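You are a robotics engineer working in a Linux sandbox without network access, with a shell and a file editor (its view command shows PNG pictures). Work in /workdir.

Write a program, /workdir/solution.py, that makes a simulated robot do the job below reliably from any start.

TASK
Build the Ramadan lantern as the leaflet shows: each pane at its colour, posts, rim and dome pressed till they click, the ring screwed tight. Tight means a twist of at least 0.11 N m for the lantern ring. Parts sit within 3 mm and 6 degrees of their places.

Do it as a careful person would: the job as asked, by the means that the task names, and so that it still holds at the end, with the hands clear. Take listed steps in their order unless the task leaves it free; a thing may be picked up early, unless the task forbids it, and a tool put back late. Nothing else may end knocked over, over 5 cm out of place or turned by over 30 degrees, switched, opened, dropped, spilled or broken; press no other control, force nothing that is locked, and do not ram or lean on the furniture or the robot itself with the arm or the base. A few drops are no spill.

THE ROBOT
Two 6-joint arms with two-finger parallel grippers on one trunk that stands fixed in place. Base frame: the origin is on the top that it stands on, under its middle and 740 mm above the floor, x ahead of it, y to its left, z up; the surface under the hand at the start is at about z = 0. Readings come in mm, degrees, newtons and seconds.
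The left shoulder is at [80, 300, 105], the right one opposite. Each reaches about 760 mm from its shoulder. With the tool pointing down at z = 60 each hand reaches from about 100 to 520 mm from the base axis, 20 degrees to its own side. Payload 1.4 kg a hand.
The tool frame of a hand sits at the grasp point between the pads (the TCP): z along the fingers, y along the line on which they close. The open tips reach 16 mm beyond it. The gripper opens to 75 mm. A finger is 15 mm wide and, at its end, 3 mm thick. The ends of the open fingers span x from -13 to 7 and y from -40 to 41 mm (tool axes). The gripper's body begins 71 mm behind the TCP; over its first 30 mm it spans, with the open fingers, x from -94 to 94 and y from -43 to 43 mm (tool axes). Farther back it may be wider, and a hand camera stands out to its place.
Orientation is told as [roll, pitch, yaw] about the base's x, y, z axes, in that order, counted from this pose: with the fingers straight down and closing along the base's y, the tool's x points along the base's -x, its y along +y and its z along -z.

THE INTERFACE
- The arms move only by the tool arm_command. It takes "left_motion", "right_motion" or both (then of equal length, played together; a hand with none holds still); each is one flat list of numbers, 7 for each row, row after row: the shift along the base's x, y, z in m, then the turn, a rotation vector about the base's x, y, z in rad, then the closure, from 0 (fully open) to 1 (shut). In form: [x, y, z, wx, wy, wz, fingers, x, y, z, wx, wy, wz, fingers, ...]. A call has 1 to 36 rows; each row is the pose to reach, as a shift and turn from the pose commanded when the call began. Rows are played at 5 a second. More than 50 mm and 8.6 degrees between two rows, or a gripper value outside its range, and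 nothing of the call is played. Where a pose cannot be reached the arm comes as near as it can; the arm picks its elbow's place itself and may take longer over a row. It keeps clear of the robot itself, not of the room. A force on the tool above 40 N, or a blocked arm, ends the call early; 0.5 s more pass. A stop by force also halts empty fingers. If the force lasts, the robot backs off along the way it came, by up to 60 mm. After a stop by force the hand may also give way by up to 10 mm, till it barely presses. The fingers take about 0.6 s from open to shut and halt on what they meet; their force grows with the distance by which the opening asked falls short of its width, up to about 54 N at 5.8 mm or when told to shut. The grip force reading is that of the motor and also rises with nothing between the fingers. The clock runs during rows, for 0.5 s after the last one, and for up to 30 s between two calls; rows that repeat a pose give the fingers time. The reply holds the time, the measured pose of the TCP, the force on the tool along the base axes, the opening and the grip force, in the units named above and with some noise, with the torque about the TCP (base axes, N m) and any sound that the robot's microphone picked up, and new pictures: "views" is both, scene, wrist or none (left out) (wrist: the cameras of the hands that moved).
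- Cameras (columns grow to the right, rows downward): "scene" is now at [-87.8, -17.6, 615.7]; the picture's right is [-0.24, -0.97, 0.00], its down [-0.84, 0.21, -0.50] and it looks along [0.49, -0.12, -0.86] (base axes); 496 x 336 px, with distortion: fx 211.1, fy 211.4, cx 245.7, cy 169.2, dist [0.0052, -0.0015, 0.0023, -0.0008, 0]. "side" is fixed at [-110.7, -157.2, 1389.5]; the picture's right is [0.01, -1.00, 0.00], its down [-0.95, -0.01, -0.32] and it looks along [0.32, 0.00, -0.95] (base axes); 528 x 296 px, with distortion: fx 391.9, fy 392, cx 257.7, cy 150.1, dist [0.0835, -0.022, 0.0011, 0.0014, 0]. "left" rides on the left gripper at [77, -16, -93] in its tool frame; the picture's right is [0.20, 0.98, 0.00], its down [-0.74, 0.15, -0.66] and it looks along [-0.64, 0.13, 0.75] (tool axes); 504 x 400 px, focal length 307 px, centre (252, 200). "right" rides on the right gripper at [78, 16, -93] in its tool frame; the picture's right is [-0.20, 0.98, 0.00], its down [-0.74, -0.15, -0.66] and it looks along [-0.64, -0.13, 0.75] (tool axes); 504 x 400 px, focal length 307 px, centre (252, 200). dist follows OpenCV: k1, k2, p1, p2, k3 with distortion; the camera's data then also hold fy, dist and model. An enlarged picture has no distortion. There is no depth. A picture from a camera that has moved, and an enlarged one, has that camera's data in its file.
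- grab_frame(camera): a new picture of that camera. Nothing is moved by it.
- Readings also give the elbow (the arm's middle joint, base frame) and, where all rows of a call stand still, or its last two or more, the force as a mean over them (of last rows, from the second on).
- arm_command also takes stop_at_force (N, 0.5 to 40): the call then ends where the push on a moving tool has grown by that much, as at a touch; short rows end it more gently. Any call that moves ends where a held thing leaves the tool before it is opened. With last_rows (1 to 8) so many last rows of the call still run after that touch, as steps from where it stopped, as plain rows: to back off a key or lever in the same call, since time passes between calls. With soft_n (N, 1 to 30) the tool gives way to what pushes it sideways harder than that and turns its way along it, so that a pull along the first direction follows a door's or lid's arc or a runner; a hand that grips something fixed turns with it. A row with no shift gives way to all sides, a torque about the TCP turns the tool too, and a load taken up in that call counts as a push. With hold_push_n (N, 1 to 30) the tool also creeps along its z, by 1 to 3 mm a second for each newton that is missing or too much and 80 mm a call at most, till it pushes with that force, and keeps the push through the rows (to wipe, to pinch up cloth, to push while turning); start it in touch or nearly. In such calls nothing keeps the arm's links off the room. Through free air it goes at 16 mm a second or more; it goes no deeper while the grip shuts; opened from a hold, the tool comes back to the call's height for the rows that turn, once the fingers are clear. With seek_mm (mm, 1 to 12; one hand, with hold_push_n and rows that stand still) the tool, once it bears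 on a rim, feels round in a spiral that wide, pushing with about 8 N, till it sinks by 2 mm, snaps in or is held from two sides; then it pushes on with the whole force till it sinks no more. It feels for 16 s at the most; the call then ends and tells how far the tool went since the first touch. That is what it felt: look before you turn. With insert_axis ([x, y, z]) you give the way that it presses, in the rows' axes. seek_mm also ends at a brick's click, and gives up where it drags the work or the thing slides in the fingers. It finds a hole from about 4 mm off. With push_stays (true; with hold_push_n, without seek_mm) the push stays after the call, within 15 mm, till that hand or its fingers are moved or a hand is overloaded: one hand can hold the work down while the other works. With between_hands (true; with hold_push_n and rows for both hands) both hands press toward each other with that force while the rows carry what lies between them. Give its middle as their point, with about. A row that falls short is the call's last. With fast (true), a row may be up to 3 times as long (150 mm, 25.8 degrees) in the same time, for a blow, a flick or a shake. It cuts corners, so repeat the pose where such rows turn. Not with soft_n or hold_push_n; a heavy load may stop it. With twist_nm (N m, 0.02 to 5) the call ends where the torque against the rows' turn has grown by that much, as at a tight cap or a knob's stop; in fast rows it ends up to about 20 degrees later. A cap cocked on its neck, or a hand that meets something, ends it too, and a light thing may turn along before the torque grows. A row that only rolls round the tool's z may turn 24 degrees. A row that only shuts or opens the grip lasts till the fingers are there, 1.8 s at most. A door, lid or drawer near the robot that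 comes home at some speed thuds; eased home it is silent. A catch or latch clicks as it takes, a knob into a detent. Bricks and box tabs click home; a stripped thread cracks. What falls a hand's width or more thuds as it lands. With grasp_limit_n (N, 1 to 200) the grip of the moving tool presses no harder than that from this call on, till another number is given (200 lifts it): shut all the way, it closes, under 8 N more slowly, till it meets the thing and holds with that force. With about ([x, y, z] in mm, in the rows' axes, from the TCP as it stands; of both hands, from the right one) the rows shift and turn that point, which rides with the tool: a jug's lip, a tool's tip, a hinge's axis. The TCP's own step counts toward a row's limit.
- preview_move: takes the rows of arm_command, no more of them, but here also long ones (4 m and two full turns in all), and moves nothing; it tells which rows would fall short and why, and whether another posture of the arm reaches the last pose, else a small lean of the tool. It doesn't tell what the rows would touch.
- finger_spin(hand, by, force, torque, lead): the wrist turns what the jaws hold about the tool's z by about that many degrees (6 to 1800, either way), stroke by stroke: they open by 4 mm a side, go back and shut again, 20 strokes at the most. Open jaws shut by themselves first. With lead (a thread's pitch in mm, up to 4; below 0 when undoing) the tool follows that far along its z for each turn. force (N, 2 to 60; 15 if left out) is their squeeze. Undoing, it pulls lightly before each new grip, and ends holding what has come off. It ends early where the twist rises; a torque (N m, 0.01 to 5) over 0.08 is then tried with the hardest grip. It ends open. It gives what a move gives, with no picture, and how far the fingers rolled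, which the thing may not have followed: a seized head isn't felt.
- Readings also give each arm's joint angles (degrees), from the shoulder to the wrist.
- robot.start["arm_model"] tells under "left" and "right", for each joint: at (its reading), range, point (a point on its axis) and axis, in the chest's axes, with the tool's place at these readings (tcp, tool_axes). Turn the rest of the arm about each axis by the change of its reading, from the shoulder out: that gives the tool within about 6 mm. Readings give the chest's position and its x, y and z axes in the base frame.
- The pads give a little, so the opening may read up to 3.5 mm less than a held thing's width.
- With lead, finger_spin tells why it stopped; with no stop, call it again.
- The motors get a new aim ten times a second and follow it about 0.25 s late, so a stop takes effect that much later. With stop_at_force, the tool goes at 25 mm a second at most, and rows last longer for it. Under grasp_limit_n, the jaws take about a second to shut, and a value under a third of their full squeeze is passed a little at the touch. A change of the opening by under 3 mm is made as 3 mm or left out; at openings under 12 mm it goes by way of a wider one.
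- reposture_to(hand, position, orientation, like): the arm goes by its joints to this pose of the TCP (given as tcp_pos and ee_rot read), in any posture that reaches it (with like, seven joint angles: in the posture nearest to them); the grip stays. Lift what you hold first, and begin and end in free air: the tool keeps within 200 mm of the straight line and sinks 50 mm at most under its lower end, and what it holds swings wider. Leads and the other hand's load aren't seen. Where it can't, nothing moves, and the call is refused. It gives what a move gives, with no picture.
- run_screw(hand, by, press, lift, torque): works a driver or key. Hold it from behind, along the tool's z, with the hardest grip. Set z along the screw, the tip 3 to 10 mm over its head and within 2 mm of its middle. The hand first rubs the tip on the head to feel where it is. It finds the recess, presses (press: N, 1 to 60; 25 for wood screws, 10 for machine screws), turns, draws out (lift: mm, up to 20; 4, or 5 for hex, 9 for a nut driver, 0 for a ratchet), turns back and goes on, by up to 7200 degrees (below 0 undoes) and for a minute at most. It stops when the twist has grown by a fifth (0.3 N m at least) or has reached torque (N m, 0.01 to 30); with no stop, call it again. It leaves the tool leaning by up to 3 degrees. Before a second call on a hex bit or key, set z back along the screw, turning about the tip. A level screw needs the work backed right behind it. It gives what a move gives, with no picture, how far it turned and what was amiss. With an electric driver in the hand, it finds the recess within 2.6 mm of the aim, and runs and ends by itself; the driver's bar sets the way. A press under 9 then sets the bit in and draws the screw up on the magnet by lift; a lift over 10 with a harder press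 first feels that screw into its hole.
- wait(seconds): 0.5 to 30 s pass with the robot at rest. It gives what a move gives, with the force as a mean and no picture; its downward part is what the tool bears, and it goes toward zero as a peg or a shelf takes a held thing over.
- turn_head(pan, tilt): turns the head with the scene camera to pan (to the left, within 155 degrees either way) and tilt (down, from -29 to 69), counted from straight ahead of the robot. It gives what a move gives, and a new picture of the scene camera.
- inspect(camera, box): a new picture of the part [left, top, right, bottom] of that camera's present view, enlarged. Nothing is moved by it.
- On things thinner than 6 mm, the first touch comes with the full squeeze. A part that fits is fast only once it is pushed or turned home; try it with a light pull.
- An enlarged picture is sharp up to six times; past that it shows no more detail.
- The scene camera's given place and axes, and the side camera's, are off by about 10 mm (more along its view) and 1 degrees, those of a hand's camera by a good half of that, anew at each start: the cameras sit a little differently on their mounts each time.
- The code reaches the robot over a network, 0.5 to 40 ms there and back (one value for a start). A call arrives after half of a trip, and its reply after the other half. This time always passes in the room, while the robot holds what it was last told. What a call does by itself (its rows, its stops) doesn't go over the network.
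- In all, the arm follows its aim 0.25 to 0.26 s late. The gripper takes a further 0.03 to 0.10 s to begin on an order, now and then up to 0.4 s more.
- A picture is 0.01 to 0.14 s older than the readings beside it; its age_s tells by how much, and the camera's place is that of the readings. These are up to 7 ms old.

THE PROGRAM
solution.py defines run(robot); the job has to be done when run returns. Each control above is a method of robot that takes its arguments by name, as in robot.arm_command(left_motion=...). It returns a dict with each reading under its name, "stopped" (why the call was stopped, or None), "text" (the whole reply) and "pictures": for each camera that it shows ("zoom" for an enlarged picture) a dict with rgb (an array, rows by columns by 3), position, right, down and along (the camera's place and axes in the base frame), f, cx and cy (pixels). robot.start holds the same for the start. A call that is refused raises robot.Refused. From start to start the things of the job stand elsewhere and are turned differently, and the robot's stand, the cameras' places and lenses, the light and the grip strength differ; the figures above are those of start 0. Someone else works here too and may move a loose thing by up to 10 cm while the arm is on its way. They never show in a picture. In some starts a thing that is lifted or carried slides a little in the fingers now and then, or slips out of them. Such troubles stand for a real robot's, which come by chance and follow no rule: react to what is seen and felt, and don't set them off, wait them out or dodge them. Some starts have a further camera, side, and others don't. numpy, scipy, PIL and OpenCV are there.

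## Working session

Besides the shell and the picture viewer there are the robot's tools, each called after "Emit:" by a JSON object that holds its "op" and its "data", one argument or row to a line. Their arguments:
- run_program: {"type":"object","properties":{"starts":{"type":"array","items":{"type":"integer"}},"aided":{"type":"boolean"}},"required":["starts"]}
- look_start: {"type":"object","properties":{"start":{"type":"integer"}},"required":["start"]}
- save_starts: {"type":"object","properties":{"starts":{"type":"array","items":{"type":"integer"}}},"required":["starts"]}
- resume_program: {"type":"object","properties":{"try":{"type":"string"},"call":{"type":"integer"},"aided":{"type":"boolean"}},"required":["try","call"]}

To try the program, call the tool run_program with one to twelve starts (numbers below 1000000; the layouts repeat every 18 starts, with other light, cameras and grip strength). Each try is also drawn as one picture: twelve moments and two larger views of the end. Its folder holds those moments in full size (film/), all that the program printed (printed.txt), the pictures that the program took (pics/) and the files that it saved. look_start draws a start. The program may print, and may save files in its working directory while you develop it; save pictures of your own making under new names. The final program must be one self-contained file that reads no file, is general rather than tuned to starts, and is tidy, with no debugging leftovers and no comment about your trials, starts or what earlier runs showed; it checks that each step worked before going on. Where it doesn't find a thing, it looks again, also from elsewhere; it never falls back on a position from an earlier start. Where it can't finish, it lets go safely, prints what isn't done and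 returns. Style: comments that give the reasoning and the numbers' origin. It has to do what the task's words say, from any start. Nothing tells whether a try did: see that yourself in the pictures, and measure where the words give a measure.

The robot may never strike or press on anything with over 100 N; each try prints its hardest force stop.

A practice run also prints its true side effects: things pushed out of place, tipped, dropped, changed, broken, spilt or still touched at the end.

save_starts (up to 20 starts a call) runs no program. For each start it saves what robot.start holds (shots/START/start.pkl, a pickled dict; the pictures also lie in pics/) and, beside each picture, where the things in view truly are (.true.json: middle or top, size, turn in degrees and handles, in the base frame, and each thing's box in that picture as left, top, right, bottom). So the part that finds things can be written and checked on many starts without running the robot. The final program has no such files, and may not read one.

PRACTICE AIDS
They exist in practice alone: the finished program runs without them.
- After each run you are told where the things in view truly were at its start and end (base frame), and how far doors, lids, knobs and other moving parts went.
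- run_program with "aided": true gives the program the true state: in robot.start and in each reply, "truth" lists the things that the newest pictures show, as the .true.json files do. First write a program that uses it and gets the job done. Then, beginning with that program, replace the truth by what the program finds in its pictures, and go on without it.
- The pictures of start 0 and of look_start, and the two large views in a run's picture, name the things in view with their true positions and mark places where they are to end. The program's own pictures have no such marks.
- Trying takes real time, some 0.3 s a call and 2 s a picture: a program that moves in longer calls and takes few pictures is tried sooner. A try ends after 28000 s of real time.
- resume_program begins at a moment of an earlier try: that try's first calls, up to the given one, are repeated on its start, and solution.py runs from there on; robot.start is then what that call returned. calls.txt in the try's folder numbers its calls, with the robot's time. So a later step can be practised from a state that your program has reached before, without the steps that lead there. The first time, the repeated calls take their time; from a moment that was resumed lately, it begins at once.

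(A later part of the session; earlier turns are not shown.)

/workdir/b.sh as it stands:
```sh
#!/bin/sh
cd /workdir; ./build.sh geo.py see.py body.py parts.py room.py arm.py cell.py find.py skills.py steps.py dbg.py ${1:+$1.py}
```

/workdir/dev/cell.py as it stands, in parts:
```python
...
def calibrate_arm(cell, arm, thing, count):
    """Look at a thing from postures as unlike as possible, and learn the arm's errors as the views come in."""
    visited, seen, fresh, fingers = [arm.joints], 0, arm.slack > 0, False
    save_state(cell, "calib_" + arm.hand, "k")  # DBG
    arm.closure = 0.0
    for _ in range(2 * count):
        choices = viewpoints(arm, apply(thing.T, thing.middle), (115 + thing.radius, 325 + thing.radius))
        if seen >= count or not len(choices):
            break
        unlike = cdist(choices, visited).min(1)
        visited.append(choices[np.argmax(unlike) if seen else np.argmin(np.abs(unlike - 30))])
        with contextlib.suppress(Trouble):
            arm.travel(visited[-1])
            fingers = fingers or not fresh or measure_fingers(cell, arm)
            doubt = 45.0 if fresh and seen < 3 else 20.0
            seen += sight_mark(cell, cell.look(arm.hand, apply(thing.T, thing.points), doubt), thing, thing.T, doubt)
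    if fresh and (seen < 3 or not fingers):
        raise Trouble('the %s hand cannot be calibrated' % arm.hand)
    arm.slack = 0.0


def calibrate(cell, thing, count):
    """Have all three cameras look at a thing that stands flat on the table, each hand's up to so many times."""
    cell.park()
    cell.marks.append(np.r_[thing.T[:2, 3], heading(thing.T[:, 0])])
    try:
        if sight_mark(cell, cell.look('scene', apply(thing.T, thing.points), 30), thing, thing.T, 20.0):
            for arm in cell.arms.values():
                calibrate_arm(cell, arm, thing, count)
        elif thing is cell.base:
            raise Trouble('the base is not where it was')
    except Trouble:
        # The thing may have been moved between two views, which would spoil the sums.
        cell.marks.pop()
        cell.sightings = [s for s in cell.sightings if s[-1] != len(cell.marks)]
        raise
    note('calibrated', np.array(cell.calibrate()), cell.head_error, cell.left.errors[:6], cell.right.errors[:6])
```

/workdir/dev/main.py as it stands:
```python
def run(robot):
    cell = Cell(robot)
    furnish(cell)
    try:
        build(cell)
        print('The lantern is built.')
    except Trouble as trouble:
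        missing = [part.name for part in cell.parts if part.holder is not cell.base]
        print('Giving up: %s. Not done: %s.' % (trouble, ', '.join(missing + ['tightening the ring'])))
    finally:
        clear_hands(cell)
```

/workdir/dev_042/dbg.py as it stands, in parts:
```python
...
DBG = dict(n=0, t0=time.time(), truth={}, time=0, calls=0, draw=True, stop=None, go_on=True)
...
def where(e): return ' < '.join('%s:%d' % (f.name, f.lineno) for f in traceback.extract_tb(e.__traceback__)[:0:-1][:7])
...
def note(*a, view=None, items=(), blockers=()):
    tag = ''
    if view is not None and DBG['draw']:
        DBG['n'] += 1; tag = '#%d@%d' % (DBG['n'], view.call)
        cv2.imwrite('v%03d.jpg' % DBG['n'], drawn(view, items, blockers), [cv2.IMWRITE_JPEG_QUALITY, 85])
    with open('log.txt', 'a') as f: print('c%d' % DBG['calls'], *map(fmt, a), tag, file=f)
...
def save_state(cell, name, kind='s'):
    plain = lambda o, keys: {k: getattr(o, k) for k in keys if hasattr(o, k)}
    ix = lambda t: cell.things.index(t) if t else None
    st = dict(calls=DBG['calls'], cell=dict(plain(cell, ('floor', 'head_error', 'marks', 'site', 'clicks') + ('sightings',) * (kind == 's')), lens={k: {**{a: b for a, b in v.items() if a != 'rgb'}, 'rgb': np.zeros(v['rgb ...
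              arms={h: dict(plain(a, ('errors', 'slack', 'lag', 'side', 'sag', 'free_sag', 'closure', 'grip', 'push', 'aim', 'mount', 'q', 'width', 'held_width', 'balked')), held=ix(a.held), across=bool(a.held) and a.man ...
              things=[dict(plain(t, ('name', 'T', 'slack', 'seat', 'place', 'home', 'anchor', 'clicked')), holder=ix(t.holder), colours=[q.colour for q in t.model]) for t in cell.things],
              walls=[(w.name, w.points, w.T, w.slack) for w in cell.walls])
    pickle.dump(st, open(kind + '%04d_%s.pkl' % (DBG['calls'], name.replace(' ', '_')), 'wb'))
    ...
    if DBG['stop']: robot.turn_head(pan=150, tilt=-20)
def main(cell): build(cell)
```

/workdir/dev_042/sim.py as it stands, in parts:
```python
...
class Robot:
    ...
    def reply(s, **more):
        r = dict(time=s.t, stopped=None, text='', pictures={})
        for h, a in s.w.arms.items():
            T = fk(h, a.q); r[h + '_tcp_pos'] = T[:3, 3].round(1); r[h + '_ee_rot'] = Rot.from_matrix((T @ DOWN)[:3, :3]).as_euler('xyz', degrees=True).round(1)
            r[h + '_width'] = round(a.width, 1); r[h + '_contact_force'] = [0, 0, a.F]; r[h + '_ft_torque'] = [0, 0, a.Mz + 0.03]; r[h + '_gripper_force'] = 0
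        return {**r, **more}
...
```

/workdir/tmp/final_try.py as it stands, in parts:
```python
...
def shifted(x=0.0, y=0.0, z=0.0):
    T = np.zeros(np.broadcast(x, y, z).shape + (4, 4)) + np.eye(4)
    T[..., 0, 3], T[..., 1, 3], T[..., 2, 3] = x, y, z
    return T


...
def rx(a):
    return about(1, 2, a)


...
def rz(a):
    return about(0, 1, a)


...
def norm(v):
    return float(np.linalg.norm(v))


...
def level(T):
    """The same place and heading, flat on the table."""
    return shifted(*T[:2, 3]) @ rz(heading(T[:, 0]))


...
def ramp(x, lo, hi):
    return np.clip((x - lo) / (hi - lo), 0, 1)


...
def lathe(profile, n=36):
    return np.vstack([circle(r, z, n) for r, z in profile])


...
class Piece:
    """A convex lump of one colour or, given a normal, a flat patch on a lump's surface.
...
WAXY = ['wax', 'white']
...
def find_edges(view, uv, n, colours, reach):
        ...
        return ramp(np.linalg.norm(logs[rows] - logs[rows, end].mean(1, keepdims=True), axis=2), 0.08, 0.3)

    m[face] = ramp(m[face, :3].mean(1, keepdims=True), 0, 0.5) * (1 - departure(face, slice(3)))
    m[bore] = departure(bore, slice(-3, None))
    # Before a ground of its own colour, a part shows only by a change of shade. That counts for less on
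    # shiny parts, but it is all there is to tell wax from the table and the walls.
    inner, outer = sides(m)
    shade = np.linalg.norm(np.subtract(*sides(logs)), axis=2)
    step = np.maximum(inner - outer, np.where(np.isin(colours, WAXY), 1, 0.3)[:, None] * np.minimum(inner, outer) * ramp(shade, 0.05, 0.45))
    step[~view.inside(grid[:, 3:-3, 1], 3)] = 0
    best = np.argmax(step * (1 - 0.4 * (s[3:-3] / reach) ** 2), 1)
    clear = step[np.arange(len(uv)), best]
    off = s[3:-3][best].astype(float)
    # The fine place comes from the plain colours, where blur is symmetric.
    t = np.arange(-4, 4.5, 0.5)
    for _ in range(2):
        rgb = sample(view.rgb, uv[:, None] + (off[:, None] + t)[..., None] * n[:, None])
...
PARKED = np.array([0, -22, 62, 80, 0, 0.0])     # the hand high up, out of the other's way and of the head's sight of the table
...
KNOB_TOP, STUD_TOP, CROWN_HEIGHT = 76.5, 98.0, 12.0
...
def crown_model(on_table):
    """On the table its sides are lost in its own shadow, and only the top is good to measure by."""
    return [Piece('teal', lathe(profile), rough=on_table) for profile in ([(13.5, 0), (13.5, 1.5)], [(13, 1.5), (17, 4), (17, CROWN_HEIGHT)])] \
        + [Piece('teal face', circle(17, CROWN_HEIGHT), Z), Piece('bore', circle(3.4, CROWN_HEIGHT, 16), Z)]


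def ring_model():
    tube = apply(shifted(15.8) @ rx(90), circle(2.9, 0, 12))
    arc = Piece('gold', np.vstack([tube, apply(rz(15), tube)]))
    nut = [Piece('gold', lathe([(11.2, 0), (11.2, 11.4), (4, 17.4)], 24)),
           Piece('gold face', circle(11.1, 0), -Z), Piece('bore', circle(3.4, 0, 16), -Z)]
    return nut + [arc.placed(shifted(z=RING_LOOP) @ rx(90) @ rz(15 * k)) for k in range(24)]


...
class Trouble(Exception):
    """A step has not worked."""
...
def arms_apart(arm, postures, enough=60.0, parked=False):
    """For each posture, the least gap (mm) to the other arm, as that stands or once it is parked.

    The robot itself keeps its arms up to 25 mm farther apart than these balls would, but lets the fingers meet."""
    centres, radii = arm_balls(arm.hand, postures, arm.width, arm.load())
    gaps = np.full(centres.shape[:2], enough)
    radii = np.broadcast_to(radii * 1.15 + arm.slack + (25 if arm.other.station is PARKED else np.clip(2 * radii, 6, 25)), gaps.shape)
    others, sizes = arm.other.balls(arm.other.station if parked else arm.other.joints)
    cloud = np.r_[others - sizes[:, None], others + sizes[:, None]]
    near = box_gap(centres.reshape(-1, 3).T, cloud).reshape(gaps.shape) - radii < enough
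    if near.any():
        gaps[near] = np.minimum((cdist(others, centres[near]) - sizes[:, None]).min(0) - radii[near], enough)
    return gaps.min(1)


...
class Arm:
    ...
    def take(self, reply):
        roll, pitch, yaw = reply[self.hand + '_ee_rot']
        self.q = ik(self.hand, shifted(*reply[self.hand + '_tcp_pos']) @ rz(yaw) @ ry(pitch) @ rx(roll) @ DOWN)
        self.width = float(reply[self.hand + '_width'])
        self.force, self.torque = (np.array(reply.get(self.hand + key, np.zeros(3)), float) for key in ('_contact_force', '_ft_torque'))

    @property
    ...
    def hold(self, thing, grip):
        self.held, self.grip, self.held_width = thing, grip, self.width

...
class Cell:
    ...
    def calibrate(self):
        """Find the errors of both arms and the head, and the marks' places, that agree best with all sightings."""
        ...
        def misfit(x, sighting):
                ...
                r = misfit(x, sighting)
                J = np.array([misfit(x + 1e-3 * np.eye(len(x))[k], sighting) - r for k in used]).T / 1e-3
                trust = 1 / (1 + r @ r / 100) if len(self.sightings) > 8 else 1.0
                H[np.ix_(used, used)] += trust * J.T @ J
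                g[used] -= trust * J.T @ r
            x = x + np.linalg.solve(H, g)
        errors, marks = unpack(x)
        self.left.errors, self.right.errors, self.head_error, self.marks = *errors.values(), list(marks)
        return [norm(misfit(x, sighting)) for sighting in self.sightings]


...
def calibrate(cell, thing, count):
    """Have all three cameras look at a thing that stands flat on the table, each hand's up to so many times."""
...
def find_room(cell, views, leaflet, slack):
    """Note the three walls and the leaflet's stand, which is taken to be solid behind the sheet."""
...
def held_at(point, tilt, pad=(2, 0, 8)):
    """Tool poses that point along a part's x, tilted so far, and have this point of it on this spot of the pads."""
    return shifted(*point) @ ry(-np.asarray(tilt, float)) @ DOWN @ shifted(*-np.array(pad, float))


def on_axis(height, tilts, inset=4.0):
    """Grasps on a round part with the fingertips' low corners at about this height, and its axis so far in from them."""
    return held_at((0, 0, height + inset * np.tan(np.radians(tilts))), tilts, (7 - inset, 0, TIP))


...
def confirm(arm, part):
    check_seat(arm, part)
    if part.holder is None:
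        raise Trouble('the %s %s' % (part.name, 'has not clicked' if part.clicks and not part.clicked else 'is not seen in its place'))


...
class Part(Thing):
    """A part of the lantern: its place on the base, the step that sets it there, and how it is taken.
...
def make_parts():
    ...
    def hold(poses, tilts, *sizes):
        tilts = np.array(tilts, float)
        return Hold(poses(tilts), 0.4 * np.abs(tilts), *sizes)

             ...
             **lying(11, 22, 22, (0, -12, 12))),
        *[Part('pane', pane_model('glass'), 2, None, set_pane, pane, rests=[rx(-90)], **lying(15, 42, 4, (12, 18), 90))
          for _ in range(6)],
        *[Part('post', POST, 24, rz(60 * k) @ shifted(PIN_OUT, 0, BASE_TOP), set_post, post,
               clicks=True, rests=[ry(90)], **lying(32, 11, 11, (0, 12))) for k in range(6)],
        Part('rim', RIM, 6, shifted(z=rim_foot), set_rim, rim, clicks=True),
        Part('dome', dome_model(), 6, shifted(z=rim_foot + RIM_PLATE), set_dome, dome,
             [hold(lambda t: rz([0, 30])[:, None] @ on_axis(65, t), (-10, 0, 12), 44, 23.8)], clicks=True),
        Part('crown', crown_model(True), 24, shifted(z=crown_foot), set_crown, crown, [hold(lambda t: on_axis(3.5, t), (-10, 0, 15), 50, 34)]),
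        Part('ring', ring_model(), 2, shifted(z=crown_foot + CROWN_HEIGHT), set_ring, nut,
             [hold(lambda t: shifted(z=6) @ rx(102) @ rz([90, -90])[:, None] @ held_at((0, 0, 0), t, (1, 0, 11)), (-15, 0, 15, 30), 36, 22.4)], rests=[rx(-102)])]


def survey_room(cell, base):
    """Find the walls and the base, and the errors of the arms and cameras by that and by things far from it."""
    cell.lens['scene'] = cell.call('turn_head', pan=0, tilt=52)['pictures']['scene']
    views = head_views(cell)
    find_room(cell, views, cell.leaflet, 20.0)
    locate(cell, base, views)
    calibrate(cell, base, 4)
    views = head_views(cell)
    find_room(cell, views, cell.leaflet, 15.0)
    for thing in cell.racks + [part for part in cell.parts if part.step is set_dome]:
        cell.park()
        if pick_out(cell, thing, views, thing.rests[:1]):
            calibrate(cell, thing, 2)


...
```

```bash
cd /workdir && cat > tmp/lean2.py <<'E'
import sys,glob,ast,re,numpy as np
for d in ['/workdir/runs/042_start%s'%s for s in sys.argv[1:]]:
    TT={int(l.split()[0]):ast.literal_eval(l[l.index('['):]) for l in open(d+'/truth.txt') if l.strip()}
    print(d[-2:],[ (m[1],m[2]) for m in re.finditer(r'c(\d+) LEFT (\w+)',open(d+'/log.txt').read())])
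    H={}
    for c,T in TT.items():
        B=[t for t in T if t[0]=='lantern base']
        if not B: continue
        B=B[0]
        for t in T:
            v=np.array(t[1][:2])-B[1][:2]
            if t[0].endswith('pane') and np.hypot(*v)<56 and t[1][2]<70: H.setdefault(int((np.degrees(np.arctan2(v[1],v[0]))-B[2])%360//60),[]).append((c,np.hypot(*v)-48.4))
    for k,h in H.items():
        out=[];prev=None
        for c,r in h:
            if prev is None or abs(r-prev)>1.2: out.append('%d:%+.0f'%(c,r)); prev=r
        print('  ',k,*out[:16], '... n',len(out))
E
python3 tmp/lean2.py 85 79 86
```

```text
85 [('219', 'candle'), ('249', 'red'), ('284', 'green'), ('321', 'blue'), ('361', 'blue'), ('392', 'green'), ('427', 'red'), ('488', 'post'), ('523', 'post'), ('567', 'post'), ('692', 'post'), ('723', 'post'), ('761', 'post'), ('800', 'post'), ('868', 'rim'), ('902', 'dome'), ('937', 'crown'), ('1030', 'ring')]
   4 244:-0 467:-2 686:+3 ... n 3
   5 279:-0 560:-2 686:+2 718:-0 ... n 4
   3 316:+0 317:-1 1011:+0 ... n 3
   0 355:+1 679:-1 686:+2 716:-0 ... n 4
   2 387:-0 413:+1 414:-1 421:+1 422:-0 721:+3 782:-3 ... n 7
   1 421:-0 686:+3 ... n 2
79 [('200', 'candle'), ('245', 'green'), ('278', 'red'), ('308', 'blue'), ('345', 'blue'), ('380', 'red'), ('417', 'green'), ('422', 'green'), ('491', 'post'), ('557', 'post'), ('590', 'post'), ('625', 'post'), ('657', 'post'), ('688', 'post'), ('741', 'rim'), ('786', 'dome'), ('827', 'crown'), ('923', 'ring')]
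   5 241:+0 242:-2 904:+0 905:+1 907:+0 ... n 5
   4 272:-0 274:+2 461:-3 ... n 3
   0 303:-1 517:+1 523:-1 538:-3 904:+0 957:-2 981:-3 1018:-2 1050:-3 ... n 9
   3 339:+0 ... n 1
   1 374:+1 377:-1 649:-3 ... n 3
   2 412:+1 413:-2 ... n 2
86 [('227', 'candle'), ('270', 'blue'), ('320', 'green'), ('356', 'red'), ('387', 'red'), ('419', 'green'), ('456', 'blue'), ('505', 'post'), ('538', 'post'), ('572', 'post'), ('608', 'post'), ('652', 'post'), ('685', 'post'), ('739', 'rim'), ('784', 'dome'), ('822', 'crown'), ('941', 'ring')]
   0 265:-0 266:-3 267:-1 524:-3 ... n 4
   5 315:-0 ... n 1
   1 350:+1 352:-2 353:-0 ... n 3
   4 381:-0 383:-2 384:-1 628:-2 ... n 4
   2 413:+1 415:-1 1045:-3 ... n 3
   3 451:+0 452:+2 453:-2 1064:-3 ... n 4
```

```bash
cd /workdir && python3 - <<'E'
import sys; sys.path.insert(0,'tmp'); from sub import sub
sub('cell.py','''    save_state(cell, "calib_" + arm.hand, "k")  # DBG\n''','')
sub('cell.py','''        return [norm(misfit(x, sighting)) for sighting in self.sightings]\n''','')
sub('cell.py',"note('calibrated', np.array(cell.calibrate()), ","note('calibrated', ")
sub('steps.py','find_room(cell, views, cell.leaflet, 20.0)','find_room(cell, views, cell.leaflet, 8.0)')
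sub('see.py','''    step = np.maximum(inner - outer, np.where(np.isin(colours, WAXY), 1, 0.3)[:, None] * np.minimum(inner, outer) * ramp(shade, 0.05, 0.45))''',
'''    worth = np.where(np.isin(colours, WAXY), 1, 0.3)[:, None]
    step = np.maximum(inner - outer, worth * np.minimum(inner, outer) * ramp(shade, 0.05, 0.45))''')
sub('parts.py','''    return [Piece('teal', lathe(profile), rough=on_table) for profile in ([(13.5, 0), (13.5, 1.5)], [(13, 1.5), (17, 4), (17, CROWN_HEIGHT)])] \\
''','''    profiles = [(13.5, 0), (13.5, 1.5)], [(13, 1.5), (17, 4), (17, CROWN_HEIGHT)]
    return [Piece('teal', lathe(profile), rough=on_table) for profile in profiles] \\
''')
sub('room.py','''    radii = np.broadcast_to(radii * 1.15 + arm.slack + (25 if arm.other.station is PARKED else np.clip(2 * radii, 6, 25)), gaps.shape)''',
'''    extra = 25 if arm.other.station is PARKED else np.clip(2 * radii, 6, 25)
    radii = np.broadcast_to(radii * 1.15 + arm.slack + extra, gaps.shape)''')
sub('arm.py','''        self.force, self.torque = (np.array(reply.get(self.hand + key, np.zeros(3)), float) for key in ('_contact_force', '_ft_torque'))''',
'''        self.force, self.torque = (np.array(reply.get(self.hand + key, np.zeros(3)), float)
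                                   for key in ('_contact_force', '_ft_torque'))''')
sub('skills.py','''        raise Trouble('the %s %s' % (part.name, 'has not clicked' if part.clicks and not part.clicked else 'is not seen in its place'))''',
'''        fault = 'has not clicked' if part.clicks and not part.clicked else 'is not seen in its place'
        raise Trouble('the %s %s' % (part.name, fault))''')
sub('steps.py','''        Part('crown', crown_model(True), 24, shifted(z=crown_foot), set_crown, crown, [hold(lambda t: on_axis(3.5, t), (-10, 0, 15), 50, 34)]),
        Part('ring', ring_model(), 2, shifted(z=crown_foot + CROWN_HEIGHT), set_ring, nut,
             [hold(lambda t: shifted(z=6) @ rx(102) @ rz([90, -90])[:, None] @ held_at((0, 0, 0), t, (1, 0, 11)), (-15, 0, 15, 30), 36, 22.4)], rests=[rx(-102)])]''',
'''        Part('crown', crown_model(True), 24, shifted(z=crown_foot), set_crown, crown,
             [hold(lambda t: on_axis(3.5, t), (-10, 0, 15), 50, 34)]),
        # The ring lies on the edges of its nut and its loop, 12 degrees past the level.
        Part('ring', ring_model(), 2, shifted(z=crown_foot + CROWN_HEIGHT), set_ring, nut,
             [hold(lambda t: shifted(z=6) @ rx(102) @ rz([90, -90])[:, None] @ held_at((0, 0, 0), t, (1, 0, 11)),
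                   (-15, 0, 15, 30), 36, 22.4)], rests=[rx(-102)])]''')
sub('steps.py','''        except Trouble as trouble:
            print('%s: %s' % (thing.name, trouble))''','''        except (Trouble, ValueError) as trouble:        # the sums end in the latter where there is nothing to reckon with
            print('%s: %s' % (thing.name, trouble))''')
sub('main.py','except Trouble as trouble:','except Exception as trouble:')
E
python3 final.py tmp/final_try.py; ./b.sh; sed -i 's/^def main(cell): build(cell)/&/' dev/dbg.py; tmp/many.sh "4 17" 8 stop=candle
```

```text
undefined set()
2505 lines; long: []
== 4
  1 ENOUGH
  1 real 71 sim 245 calls 160 arm 6 pics 7
  1 RESULT 4 8 in base: 0 snapped 0 twist None
== 17
  1 ENOUGH
  1 real 72 sim 239 calls 159 arm 6 pics 7
  1 RESULT 17 8 in base: 0 snapped 0 twist None
```

Emit:
{"op": "run_program", "data": {
  "starts": [1008,1010,1011,1014,1017,1020,1009,1021,1023,1013,1019,1022],
  "aided": false
}}

```text
start 1008: the program ran to its end; ended at 1533 s after 965 calls; force stops 0; side effects: none; picture: runs/043_start1008/film.png
truly, at the start (base frame, mm): lantern base middle [305.0, -109.0, 19.0], turned -88.0 degrees; lantern candle middle [269.0, 176.0, 29.0], turned -149.0 degrees; red pane middle [491.0, 302.0, 56.0], turned -7.0 degrees; green pane middle [481.0, 223.0, 56.0], turned -7.0 degrees; blue pane middle [472.0, 143.0, 56.0], turned -7.0 degrees; red pane middle [486.0, 262.0, 56.0], turned -7.0 degrees; green pane middle [477.0, 183.0, 56.0], turned -7.0 degrees; blue pane middle [467.0, 104.0, 56.0], turned -7.0 degrees; lantern crown middle [304.0, -291.0, 6.0], turned 144.0 degrees; lantern post middle [453.0, 40.0, 54.0], turned -90.0 degrees; lantern post middle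 [453.0, 0.0, 54.0], turned -90.0 degrees; lantern post middle [453.0, -40.0, 54.0], turned -90.0 degrees; lantern post middle [453.0, -80.0, 54.0], turned -90.0 degrees; lantern post middle [453.0, -120.0, 54.0], turned -90.0 degrees; lantern post middle [453.0, -160.0, 54.0], turned -90.0 degrees; lantern rim middle [195.0, 69.0, 8.0], turned 10.0 degrees
truly, at the end (base frame, mm): lantern base middle [206.0, 17.0, 19.0], turned -64.0 degrees; lantern candle middle [206.0, 18.0, 45.0], turned 88.0 degrees; red pane middle [165.0, -3.0, 67.0], turned -64.0 degrees; green pane middle [203.0, -31.0, 67.0], turned -4.0 degrees; blue pane middle [166.0, 45.0, 67.0], turned -124.0 degrees; red pane middle [250.0, 39.0, 67.0], turned -64.0 degrees; green pane middle [210.0, 65.0, 67.0], turned -4.0 degrees; blue pane middle [247.0, -10.0, 67.0], turned -125.0 degrees; lantern crown middle [206.0, 17.0, 208.0], turned -166.0 degrees; lantern post middle [182.0, 68.0, 79.0], turned -122.0 degrees; lantern post middle [151.0, 21.0, 79.0], turned -65.0 degrees; lantern post middle [175.0, -29.0, 79.0], turned -48.0 degrees; lantern rim middle [206.0, 17.0, 128.0], turned -4.0 degrees; lantern dome middle [206.0, 17.0, 175.0], turned -124.0 degrees; lantern ring middle [206.0, 17.0, 241.0], turned -179.0 degrees; lantern leaflet middle [484.0, -405.0, 147.0], turned -90.0 degrees
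dome: the right arm fell short: stopped in row 7 (right hand): the held thing left the tool; the commanded pose is now the measured one
BUILT
real 6508 sim 1533 calls 965 arm 5531 pics 686

start 1010: the program ran to its end; ended at 1537 s after 1034 calls; force stops 0; side effects: none; picture: runs/043_start1010/film.png
truly, at the start (base frame, mm): lantern base middle [262.0, -160.0, 19.0], turned 87.0 degrees; lantern candle middle [375.0, 224.0, 29.0], turned 178.0 degrees; red pane middle [477.0, 298.0, 56.0], turned -3.0 degrees; green pane middle [473.0, 218.0, 56.0], turned -3.0 degrees; blue pane middle [469.0, 138.0, 56.0], turned -3.0 degrees; red pane middle [475.0, 258.0, 56.0], turned -3.0 degrees; green pane middle [471.0, 178.0, 56.0], turned -3.0 degrees; blue pane middle [467.0, 98.0, 56.0], turned -3.0 degrees; lantern crown middle [373.0, -533.0, 6.0], turned 126.0 degrees; lantern post middle [453.0, 40.0, 54.0], turned -90.0 degrees; lantern post middle [453.0, 0.0, 54.0], turned -90.0 degrees; lantern post middle [453.0, -40.0, 54.0], turned -90.0 degrees; lantern post middle [453.0, -80.0, 54.0], turned -90.0 degrees; lantern post middle [453.0, -120.0, 54.0], turned -90.0 degrees; lantern post middle [453.0, -160.0, 54.0], turned -90.0 degrees; lantern rim middle [278.0, 38.0, 8.0], turned -92.0 degrees
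truly, at the end (base frame, mm): lantern base middle [189.0, -10.0, 19.0], turned 101.0 degrees; lantern candle middle [189.0, -9.0, 45.0], turned 177.0 degrees; red pane middle [142.0, -18.0, 67.0], turned -79.0 degrees; green pane middle [204.0, 34.0, 67.0], turned -19.0 degrees; blue pane middle [158.0, 27.0, 67.0], turned -139.0 degrees; red pane middle [237.0, 0.0, 67.0], turned -79.0 degrees; green pane middle [173.0, -55.0, 67.0], turned -19.0 degrees; blue pane middle [221.0, -46.0, 67.0], turned -140.0 degrees; lantern crown middle [190.0, -10.0, 208.0], turned -159.0 degrees; lantern post middle [179.0, 45.0, 79.0], turned -124.0 degrees; lantern post middle [232.0, 27.0, 79.0], turned -94.0 degrees; lantern post middle [137.0, 9.0, 79.0], turned -46.0 degrees; lantern post middle [242.0, -28.0, 79.0], turned -75.0 degrees; lantern post middle [147.0, -46.0, 79.0], turned -65.0 degrees; lantern post middle [200.0, -65.0, 79.0], turned -109.0 degrees; lantern rim middle [189.0, -10.0, 128.0], turned -139.0 degrees
ring: the ring is not seen in its place
ring: the ring is nowhere to be seen
ring: the ring is not where it was
ring: the ring is nowhere to be seen
ring: the ring is nowhere to be seen
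GAVE UP no success with the ring in 5 tries
real 6054 sim 1537 calls 1034 arm 4948 pics 813

start 1011: the program ran to its end; ended at 1454 s after 907 calls; force stops 0; side effects: none; picture: runs/043_start1011/film.png
truly, at the start (base frame, mm): lantern base middle [257.0, 16.0, 19.0], turned 168.0 degrees; lantern candle middle [284.0, 441.0, 29.0], turned 124.0 degrees; red pane middle [471.0, 497.0, 56.0], turned -11.0 degrees; green pane middle [456.0, 419.0, 56.0], turned -11.0 degrees; blue pane middle [441.0, 340.0, 56.0], turned -11.0 degrees; red pane middle [464.0, 458.0, 56.0], turned -11.0 degrees; green pane middle [448.0, 379.0, 56.0], turned -11.0 degrees; blue pane middle [433.0, 301.0, 56.0], turned -11.0 degrees; lantern crown middle [352.0, -250.0, 6.0], turned -19.0 degrees; lantern post middle [453.0, 240.0, 54.0], turned -90.0 degrees; lantern post middle [453.0, 200.0, 54.0], turned -90.0 degrees; lantern post middle [453.0, 160.0, 54.0], turned -90.0 degrees; lantern post middle [453.0, 120.0, 54.0], turned -90.0 degrees; lantern post middle [453.0, 80.0, 54.0], turned -90.0 degrees; lantern post middle [453.0, 40.0, 54.0], turned -90.0 degrees; lantern rim middle [230.0, 259.0, 8.0], turned 95.0 degrees
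truly, at the end (base frame, mm): lantern base middle [239.0, 25.0, 19.0], turned 176.0 degrees; lantern candle middle [239.0, 24.0, 45.0], turned 23.0 degrees; red pane middle [242.0, 73.0, 67.0], turned -4.0 degrees; green pane middle [277.0, -1.0, 67.0], turned -124.0 degrees; blue pane middle [282.0, 46.0, 67.0], turned -64.0 degrees; red pane middle [235.0, -24.0, 67.0], turned -4.0 degrees; green pane middle [196.0, 53.0, 67.0], turned -124.0 degrees; blue pane middle [195.0, 3.0, 67.0], turned -64.0 degrees; lantern crown middle [238.0, 24.0, 208.0], turned 22.0 degrees; lantern post middle [214.0, 75.0, 79.0], turned -140.0 degrees; lantern post middle [183.0, 29.0, 79.0], turned -157.0 degrees; lantern post middle [270.0, 71.0, 79.0], turned -123.0 degrees; lantern post middle [207.0, -22.0, 79.0], turned -80.0 degrees; lantern post middle [295.0, 21.0, 79.0], turned 176.0 degrees; lantern post middle [263.0, -26.0, 79.0], turned -65.0 degrees; lantern rim middle [239.0, 25.0, 128.0], turned -5.0 degrees
BUILT
real 6567 sim 1454 calls 907 arm 5630 pics 663

start 1014: the program ran to its end; ended at 1093 s after 753 calls; force stops 0; side effects: none; picture: runs/043_start1014/film.png
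truly, at the start (base frame, mm): lantern base middle [268.0, -181.0, 19.0], turned -163.0 degrees; lantern candle middle [365.0, 203.0, 29.0], turned 119.0 degrees; red pane middle [455.0, 297.0, 56.0], turned 3.0 degrees; green pane middle [459.0, 217.0, 56.0], turned 3.0 degrees; blue pane middle [464.0, 137.0, 56.0], turned 3.0 degrees; red pane middle [457.0, 257.0, 56.0], turned 3.0 degrees; green pane middle [462.0, 177.0, 56.0], turned 3.0 degrees; blue pane middle [466.0, 97.0, 56.0], turned 3.0 degrees; lantern crown middle [366.0, -334.0, 6.0], turned 116.0 degrees; lantern post middle [455.0, 40.0, 54.0], turned -89.0 degrees; lantern post middle [456.0, 0.0, 54.0], turned -89.0 degrees; lantern post middle [457.0, -40.0, 54.0], turned -89.0 degrees; lantern post middle [458.0, -80.0, 54.0], turned -89.0 degrees; lantern post middle [459.0, -120.0, 54.0], turned -89.0 degrees; lantern post middle [459.0, -160.0, 54.0], turned -89.0 degrees; lantern rim middle [233.0, 86.0, 8.0], turned -70.0 degrees
truly, at the end (base frame, mm): lantern base middle [189.0, 7.0, 19.0], turned 172.0 degrees; lantern candle middle [188.0, 7.0, 45.0], turned -153.0 degrees; red pane middle [182.0, -38.0, 67.0], turned -8.0 degrees; green pane middle [227.0, -23.0, 67.0], turned -128.0 degrees; blue pane middle [231.0, 25.0, 67.0], turned -68.0 degrees; red pane middle [195.0, 55.0, 67.0], turned -8.0 degrees; green pane middle [151.0, 37.0, 67.0], turned -128.0 degrees; blue pane middle [144.0, -11.0, 67.0], turned -68.0 degrees; lantern crown middle [366.0, -334.0, 6.0], turned 116.0 degrees; lantern post middle [26.0, 90.0, 5.0], turned 180.0 degrees; lantern post middle [133.0, 15.0, 79.0], turned -47.0 degrees; lantern post middle [223.0, 51.0, 79.0], turned -137.0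 degrees; lantern post middle [154.0, -37.0, 79.0], turned -64.0 degrees; lantern post middle [244.0, 0.0, 79.0], turned -23.0 degrees; lantern post middle [210.0, -45.0, 79.0], turned -69.0 degrees; lantern rim middle [307.0, 306.0, 8.0], turned 0.0 degrees
post: the left arm fell short: stopped in row 8 (left hand): the held thing left the tool; the commanded pose is now the measured one
post: no hand can take the post
post: no hand can take the post
post: no hand can take the post
post: no hand can take the post
GAVE UP no success with the post in 5 tries
real 4253 sim 1093 calls 753 arm 3424 pics 609

start 1017: the program ran to its end; ended at 1550 s after 987 calls; force stops 0; side effects: none; picture: runs/043_start1017/film.png
truly, at the start (base frame, mm): lantern base middle [333.0, -150.0, 19.0], turned -89.0 degrees; lantern candle middle [452.0, 387.0, 29.0], turned 102.0 degrees; red pane middle [448.0, 324.0, 56.0], turned 6.0 degrees; green pane middle [456.0, 244.0, 56.0], turned 6.0 degrees; blue pane middle [464.0, 164.0, 56.0], turned 6.0 degrees; red pane middle [452.0, 284.0, 56.0], turned 6.0 degrees; green pane middle [460.0, 204.0, 56.0], turned 6.0 degrees; blue pane middle [467.0, 125.0, 56.0], turned 6.0 degrees; lantern crown middle [361.0, -423.0, 6.0], turned 61.0 degrees; lantern post middle [453.0, 40.0, 54.0], turned -90.0 degrees; lantern post middle [453.0, 0.0, 54.0], turned -90.0 degrees; lantern post middle [453.0, -40.0, 54.0], turned -90.0 degrees; lantern post middle [453.0, -80.0, 54.0], turned -90.0 degrees; lantern post middle [453.0, -120.0, 54.0], turned -90.0 degrees; lantern post middle [453.0, -160.0, 54.0], turned -90.0 degrees; lantern rim middle [288.0, 43.0, 8.0], turned -90.0 degrees
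truly, at the end (base frame, mm): lantern base middle [224.0, 31.0, 19.0], turned -118.0 degrees; lantern candle middle [224.0, 31.0, 45.0], turned 41.0 degrees; red pane middle [266.0, 8.0, 67.0], turned -118.0 degrees; green pane middle [185.0, 8.0, 67.0], turned -58.0 degrees; blue pane middle [225.0, -17.0, 67.0], turned 1.0 degrees; red pane middle [181.0, 55.0, 67.0], turned -119.0 degrees; green pane middle [265.0, 57.0, 67.0], turned -58.0 degrees; blue pane middle [223.0, 80.0, 67.0], turned 2.0 degrees; lantern crown middle [224.0, 32.0, 208.0], turned 159.0 degrees; lantern post middle [194.0, 79.0, 79.0], turned -121.0 degrees; lantern post middle [250.0, 81.0, 79.0], turned -86.0 degrees; lantern post middle [168.0, 30.0, 79.0], turned -27.0 degrees; lantern post middle [197.0, -18.0, 79.0], turned -44.0 degrees; lantern rim middle [224.0, 31.0, 128.0], turned -59.0 degrees; lantern dome middle [224.0, 31.0, 175.0], turned 1.0 degrees; lantern ring middle [224.0, 31.0, 241.0], turned -166.0 degrees
green pane: the green pane is not seen in its place
BUILT
real 6585 sim 1550 calls 987 arm 5579 pics 717

start 1020: the program ran to its end; ended at 1796 s after 1097 calls; force stops 0; side effects: none; picture: runs/043_start1020/film.png
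truly, at the start (base frame, mm): lantern base middle [335.0, -110.0, 19.0], turned -87.0 degrees; lantern candle middle [337.0, 400.0, 29.0], turned -149.0 degrees; red pane middle [461.0, 346.0, 56.0], turned 10.0 degrees; green pane middle [475.0, 268.0, 56.0], turned 10.0 degrees; blue pane middle [488.0, 189.0, 56.0], turned 10.0 degrees; red pane middle [468.0, 307.0, 56.0], turned 10.0 degrees; green pane middle [481.0, 228.0, 56.0], turned 10.0 degrees; blue pane middle [495.0, 149.0, 56.0], turned 10.0 degrees; lantern crown middle [174.0, -211.0, 6.0], turned -109.0 degrees; lantern post middle [452.0, 92.0, 54.0], turned -92.0 degrees; lantern post middle [451.0, 52.0, 54.0], turned -92.0 degrees; lantern post middle [449.0, 12.0, 54.0], turned -92.0 degrees; lantern post middle [448.0, -28.0, 54.0], turned -92.0 degrees; lantern post middle [447.0, -68.0, 54.0], turned -92.0 degrees; lantern post middle [445.0, -108.0, 54.0], turned -92.0 degrees; lantern rim middle [295.0, 138.0, 8.0], turned 111.0 degrees
truly, at the end (base frame, mm): lantern base middle [181.0, -8.0, 19.0], turned -88.0 degrees; lantern candle middle [181.0, -8.0, 45.0], turned 125.0 degrees; red pane middle [136.0, -9.0, 67.0], turned -88.0 degrees; green pane middle [203.0, 33.0, 67.0], turned -28.0 degrees; blue pane middle [157.0, 31.0, 67.0], turned -148.0 degrees; red pane middle [230.0, -6.0, 67.0], turned -88.0 degrees; green pane middle [158.0, -51.0, 67.0], turned -28.0 degrees; blue pane middle [207.0, -49.0, 67.0], turned -148.0 degrees; lantern crown middle [182.0, -8.0, 208.0], turned -133.0 degrees; lantern post middle [179.0, 48.0, 79.0], turned -163.0 degrees; lantern post middle [229.0, 22.0, 79.0], turned -119.0 degrees; lantern post middle [132.0, 18.0, 79.0],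 turned -58.0 degrees; lantern post middle [231.0, -34.0, 79.0], turned -44.0 degrees; lantern post middle [134.0, -38.0, 79.0], turned -86.0 degrees; lantern post middle [183.0, -64.0, 79.0], turned -133.0 degrees; lantern rim middle [181.0, -8.0, 128.0], turned 32.0 degrees
ring: the ring is not seen in its place
BUILT
real 7522 sim 1796 calls 1097 arm 6321 pics 814

start 1009: the program ran to its end; ended at 1577 s after 995 calls; force stops 0; side effects: none; picture: runs/043_start1009/film.png
truly, at the start (base frame, mm): lantern base middle [302.0, -129.0, 19.0], turned 74.0 degrees; lantern candle middle [433.0, 89.0, 29.0], turned 12.0 degrees; red pane middle [449.0, 343.0, 56.0], turned 2.0 degrees; green pane middle [452.0, 263.0, 56.0], turned 2.0 degrees; blue pane middle [455.0, 183.0, 56.0], turned 2.0 degrees; red pane middle [450.0, 303.0, 56.0], turned 2.0 degrees; green pane middle [453.0, 223.0, 56.0], turned 2.0 degrees; blue pane middle [457.0, 143.0, 56.0], turned 2.0 degrees; lantern crown middle [249.0, -297.0, 6.0], turned 169.0 degrees; lantern post middle [453.0, 40.0, 54.0], turned -90.0 degrees; lantern post middle [453.0, 0.0, 54.0], turned -90.0 degrees; lantern post middle [453.0, -40.0, 54.0], turned -90.0 degrees; lantern post middle [453.0, -80.0, 54.0], turned -90.0 degrees; lantern post middle [453.0, -120.0, 54.0], turned -90.0 degrees; lantern post middle [453.0, -160.0, 54.0], turned -90.0 degrees; lantern rim middle [288.0, 89.0, 8.0], turned -101.0 degrees
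truly, at the end (base frame, mm): lantern base middle [214.0, 23.0, 19.0], turned 57.0 degrees; lantern candle middle [213.0, 23.0, 45.0], turned 15.0 degrees; red pane middle [254.0, -4.0, 67.0], turned -123.0 degrees; green pane middle [257.0, 45.0, 67.0], turned -63.0 degrees; blue pane middle [211.0, -25.0, 67.0], turned -3.0 degrees; red pane middle [176.0, 48.0, 67.0], turned -123.0 degrees; green pane middle [170.0, 1.0, 67.0], turned -63.0 degrees; blue pane middle [216.0, 72.0, 67.0], turned -3.0 degrees; lantern crown middle [213.0, 23.0, 208.0], turned -103.0 degrees; lantern post middle [189.0, 73.0, 79.0], turned -131.0 degrees; lantern post middle [158.0, 26.0, 79.0], turned -49.0 degrees; lantern post middle [245.0, 70.0, 79.0], turned -50.0 degrees; lantern post middle [183.0, -24.0, 79.0], turned -53.0 degrees; lantern post middle [270.0, 20.0, 79.0], turned -19.0 degrees; lantern post middle [239.0, -27.0, 79.0], turned -87.0 degrees; lantern rim middle [214.0, 23.0, 128.0], turned -124.0 degrees
BUILT
real 6632 sim 1577 calls 995 arm 5581 pics 757

start 1021: the program ran to its end; ended at 1906 s after 1228 calls; force stops 0; side effects: none; picture: runs/043_start1021/film.png
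truly, at the start (base frame, mm): lantern base middle [186.0, -69.0, 19.0], turned 11.0 degrees; lantern candle middle [310.0, -28.0, 29.0], turned 124.0 degrees; red pane middle [392.0, 357.0, 56.0], turned -9.0 degrees; green pane middle [379.0, 278.0, 56.0], turned -9.0 degrees; blue pane middle [367.0, 199.0, 56.0], turned -9.0 degrees; red pane middle [385.0, 318.0, 56.0], turned -9.0 degrees; green pane middle [373.0, 239.0, 56.0], turned -9.0 degrees; blue pane middle [360.0, 160.0, 56.0], turned -9.0 degrees; lantern crown middle [310.0, -143.0, 6.0], turned -81.0 degrees; lantern post middle [450.0, 91.0, 54.0], turned -94.0 degrees; lantern post middle [447.0, 51.0, 54.0], turned -94.0 degrees; lantern post middle [444.0, 11.0, 54.0], turned -94.0 degrees; lantern post middle [442.0, -29.0, 54.0], turned -94.0 degrees; lantern post middle [439.0, -69.0, 54.0], turned -94.0 degrees; lantern post middle [437.0, -109.0, 54.0], turned -94.0 degrees; lantern rim middle [221.0, 149.0, 8.0], turned -86.0 degrees
truly, at the end (base frame, mm): lantern base middle [189.0, -8.0, 19.0], turned -13.0 degrees; lantern candle middle [189.0, -8.0, 45.0], turned -20.0 degrees; red pane middle [201.0, 41.0, 67.0], turned -13.0 degrees; green pane middle [224.0, -42.0, 67.0], turned -133.0 degrees; blue pane middle [235.0, 5.0, 67.0], turned -73.0 degrees; red pane middle [178.0, -53.0, 67.0], turned -13.0 degrees; green pane middle [151.0, 27.0, 67.0], turned -133.0 degrees; blue pane middle [142.0, -22.0, 67.0], turned -73.0 degrees; lantern crown middle [189.0, -8.0, 208.0], turned -51.0 degrees; lantern post middle [172.0, 45.0, 79.0], turned -179.0 degrees; lantern post middle [227.0, 32.0, 79.0], turned -162.0 degrees; lantern post middle [134.0, 4.0, 79.0], turned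 165.0 degrees; lantern post middle [243.0, -21.0, 79.0], turned -78.0 degrees; lantern post middle [150.0, -49.0, 79.0], turned -88.0 degrees; lantern post middle [205.0, -62.0, 79.0], turned -118.0 degrees; lantern rim middle [189.0, -8.0, 128.0], turned -133.0 degrees
post: the post finds no way into its place
post: the post finds no way into its place
BUILT
real 7533 sim 1906 calls 1228 arm 6414 pics 761

start 1023: the program ran to its end; ended at 1625 s after 959 calls; force stops 0; side effects: none; picture: runs/043_start1023/film.png
truly, at the start (base frame, mm): lantern base middle [313.0, -78.0, 19.0], turned -109.0 degrees; lantern candle middle [509.0, 359.0, 29.0], turned 2.0 degrees; red pane middle [437.0, 400.0, 56.0], turned -22.0 degrees; green pane middle [407.0, 325.0, 56.0], turned -22.0 degrees; blue pane middle [377.0, 251.0, 56.0], turned -22.0 degrees; red pane middle [422.0, 363.0, 56.0], turned -22.0 degrees; green pane middle [392.0, 288.0, 56.0], turned -22.0 degrees; blue pane middle [362.0, 214.0, 56.0], turned -22.0 degrees; lantern post middle [453.0, 90.0, 54.0], turned -90.0 degrees; lantern post middle [453.0, 50.0, 54.0], turned -90.0 degrees; lantern post middle [453.0, 10.0, 54.0], turned -90.0 degrees; lantern post middle [453.0, -30.0, 54.0], turned -90.0 degrees; lantern post middle [453.0, -70.0, 54.0], turned -90.0 degrees; lantern post middle [453.0, -110.0, 54.0], turned -90.0 degrees; lantern rim middle [335.0, 100.0, 8.0], turned -90.0 degrees; lantern dome middle [244.0, -290.0, 49.0], turned 122.0 degrees
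truly, at the end (base frame, mm): lantern base middle [193.0, 6.0, 19.0], turned -128.0 degrees; lantern candle middle [193.0, 6.0, 45.0], turned -93.0 degrees; red pane middle [231.0, -24.0, 67.0], turned -128.0 degrees; green pane middle [148.0, -13.0, 67.0], turned -68.0 degrees; blue pane middle [186.0, -42.0, 67.0], turned -8.0 degrees; red pane middle [155.0, 36.0, 67.0], turned -128.0 degrees; green pane middle [238.0, 24.0, 67.0], turned -68.0 degrees; blue pane middle [200.0, 54.0, 67.0], turned -8.0 degrees; lantern crown middle [192.0, 6.0, 208.0], turned 90.0 degrees; lantern post middle [172.0, 58.0, 79.0], turned -129.0 degrees; lantern post middle [138.0, 14.0, 79.0], turned -158.0 degrees; lantern post middle [228.0, 49.0, 79.0], turned -95.0 degrees; lantern post middle [158.0, -38.0, 79.0], turned -97.0 degrees; lantern post middle [248.0, -3.0, 79.0], turned -55.0 degrees; lantern post middle [214.0, -47.0, 79.0], turned -112.0 degrees; lantern rim middle [193.0, 6.0, 128.0], turned -129.0 degrees
ring: the left arm cannot follow a straight line there
BUILT
real 6901 sim 1625 calls 959 arm 5895 pics 681

start 1013: the program ran to its end; ended at 293 s after 180 calls; force stops 0; side effects: none; picture: runs/043_start1013/film.png
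truly, at the start (base frame, mm): lantern base middle [271.0, -156.0, 19.0], turned -176.0 degrees; lantern candle middle [120.0, -113.0, 29.0], turned 83.0 degrees; red pane middle [454.0, 340.0, 56.0], turned 1.0 degrees; green pane middle [455.0, 260.0, 56.0], turned 1.0 degrees; blue pane middle [457.0, 180.0, 56.0], turned 1.0 degrees; red pane middle [454.0, 300.0, 56.0], turned 1.0 degrees; green pane middle [456.0, 220.0, 56.0], turned 1.0 degrees; blue pane middle [457.0, 140.0, 56.0], turned 1.0 degrees; lantern crown middle [268.0, -445.0, 6.0], turned -149.0 degrees; lantern post middle [453.0, 40.0, 54.0], turned -90.0 degrees; lantern post middle [453.0, 0.0, 54.0], turned -90.0 degrees; lantern post middle [453.0, -40.0, 54.0], turned -90.0 degrees; lantern post middle [453.0, -80.0, 54.0], turned -90.0 degrees; lantern post middle [453.0, -120.0, 54.0], turned -90.0 degrees; lantern post middle [453.0, -160.0, 54.0], turned -90.0 degrees; lantern rim middle [329.0, 20.0, 8.0], turned -88.0 degrees
truly, at the end (base frame, mm): lantern base middle [271.0, -156.0, 19.0], turned -176.0 degrees; lantern candle middle [120.0, -113.0, 29.0], turned 83.0 degrees; red pane middle [454.0, 340.0, 56.0], turned 1.0 degrees; green pane middle [455.0, 260.0, 56.0], turned 1.0 degrees; blue pane middle [457.0, 180.0, 56.0], turned 1.0 degrees; red pane middle [454.0, 300.0, 56.0], turned 1.0 degrees; green pane middle [456.0, 220.0, 56.0], turned 1.0 degrees; blue pane middle [457.0, 140.0, 56.0], turned 1.0 degrees; lantern crown middle [268.0, -445.0, 6.0], turned -149.0 degrees; lantern post middle [453.0, 40.0, 54.0], turned -90.0 degrees; lantern post middle [453.0, 0.0, 54.0], turned -90.0 degrees; lantern post middle [453.0, -40.0, 54.0], turned -90.0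 degrees; lantern post middle [453.0, -80.0, 54.0], turned -90.0 degrees; lantern post middle [453.0, -120.0, 54.0], turned -90.0 degrees; lantern post middle [453.0, -160.0, 54.0], turned -90.0 degrees; lantern rim middle [329.0, 20.0, 8.0], turned -88.0 degrees
base: the left hand cannot be calibrated
base: the left hand cannot be calibrated
base: the left hand cannot be calibrated
base: the left hand cannot be calibrated
base: the left hand cannot be calibrated
GAVE UP no success with the base in 5 tries
real 767 sim 293 calls 180 arm 463 pics 201

start 1019: the program ran to its end; ended at 1415 s after 951 calls; force stops 1, the hardest at 40 N; side effects: fl ring is still touched; picture: runs/043_start1019/film.png
truly, at the start (base frame, mm): lantern base middle [290.0, -122.0, 19.0], turned -9.0 degrees; lantern candle middle [357.0, 276.0, 29.0], turned -131.0 degrees; red pane middle [449.0, 298.0, 56.0], turned 2.0 degrees; green pane middle [451.0, 218.0, 56.0], turned 2.0 degrees; blue pane middle [453.0, 138.0, 56.0], turned 2.0 degrees; red pane middle [450.0, 258.0, 56.0], turned 2.0 degrees; green pane middle [452.0, 178.0, 56.0], turned 2.0 degrees; blue pane middle [455.0, 98.0, 56.0], turned 2.0 degrees; lantern crown middle [332.0, -314.0, 6.0], turned 132.0 degrees; lantern post middle [453.0, 40.0, 54.0], turned -90.0 degrees; lantern post middle [453.0, 0.0, 54.0], turned -90.0 degrees; lantern post middle [453.0, -40.0, 54.0], turned -90.0 degrees; lantern post middle [453.0, -80.0, 54.0], turned -90.0 degrees; lantern post middle [453.0, -120.0, 54.0], turned -90.0 degrees; lantern post middle [453.0, -160.0, 54.0], turned -90.0 degrees; lantern rim middle [266.0, 87.0, 8.0], turned -120.0 degrees
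truly, at the end (base frame, mm): 
post: the left arm fell short: stopped in row 7 (left hand): the force on the tool passed its limit at 40 N (the readings are from after the stop); the commanded pose is now the measured one
ring: the lantern is not where it was
ring: the lantern is not where it was
ring: the lantern is not where it was
ring: the lantern is not where it was
ring: the lantern is not where it was
GAVE UP no success with the ring in 5 tries
real 6440 sim 1415 calls 951 arm 5389 pics 737

start 1022: the program ran to its end; ended at 1579 s after 1002 calls; force stops 0; side effects: none; picture: runs/043_start1022/film.png
truly, at the start (base frame, mm): lantern base middle [289.0, -129.0, 19.0], turned -33.0 degrees; lantern candle middle [265.0, 252.0, 29.0], turned -8.0 degrees; red pane middle [460.0, 327.0, 56.0], turned 6.0 degrees; green pane middle [468.0, 247.0, 56.0], turned 6.0 degrees; blue pane middle [476.0, 167.0, 56.0], turned 6.0 degrees; red pane middle [464.0, 287.0, 56.0], turned 6.0 degrees; green pane middle [472.0, 207.0, 56.0], turned 6.0 degrees; blue pane middle [480.0, 128.0, 56.0], turned 6.0 degrees; lantern crown middle [329.0, -506.0, 6.0], turned -92.0 degrees; lantern post middle [453.0, 40.0, 54.0], turned -90.0 degrees; lantern post middle [453.0, 0.0, 54.0], turned -90.0 degrees; lantern post middle [453.0, -40.0, 54.0], turned -90.0 degrees; lantern post middle [453.0, -80.0, 54.0], turned -90.0 degrees; lantern post middle [453.0, -120.0, 54.0], turned -90.0 degrees; lantern post middle [453.0, -160.0, 54.0], turned -90.0 degrees; lantern rim middle [272.0, 106.0, 8.0], turned -155.0 degrees
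truly, at the end (base frame, mm): lantern base middle [212.0, 30.0, 19.0], turned -62.0 degrees; lantern candle middle [212.0, 30.0, 45.0], turned -62.0 degrees; red pane middle [169.0, 8.0, 67.0], turned -62.0 degrees; green pane middle [210.0, -16.0, 67.0], turned -2.0 degrees; blue pane middle [253.0, 4.0, 67.0], turned -122.0 degrees; red pane middle [255.0, 53.0, 67.0], turned -62.0 degrees; green pane middle [214.0, 81.0, 67.0], turned -2.0 degrees; blue pane middle [171.0, 56.0, 67.0], turned -122.0 degrees; lantern crown middle [212.0, 30.0, 208.0], turned -1.0 degrees; lantern post middle [186.0, 80.0, 79.0], turned -128.0 degrees; lantern post middle [156.0, 32.0, 79.0], turned -48.0 degrees; lantern post middle [242.0, 77.0, 79.0], turned -77.0 degrees; lantern post middle [182.0, -17.0, 79.0], turned -73.0 degrees; lantern post middle [268.0, 28.0, 79.0], turned -31.0 degrees; lantern post middle [238.0, -19.0, 79.0], turned -135.0 degrees; lantern rim middle [212.0, 30.0, 128.0], turned 177.0 degrees
rim: the rim has not clicked
BUILT
real 6610 sim 1579 calls 1002 arm 5592 pics 718
```

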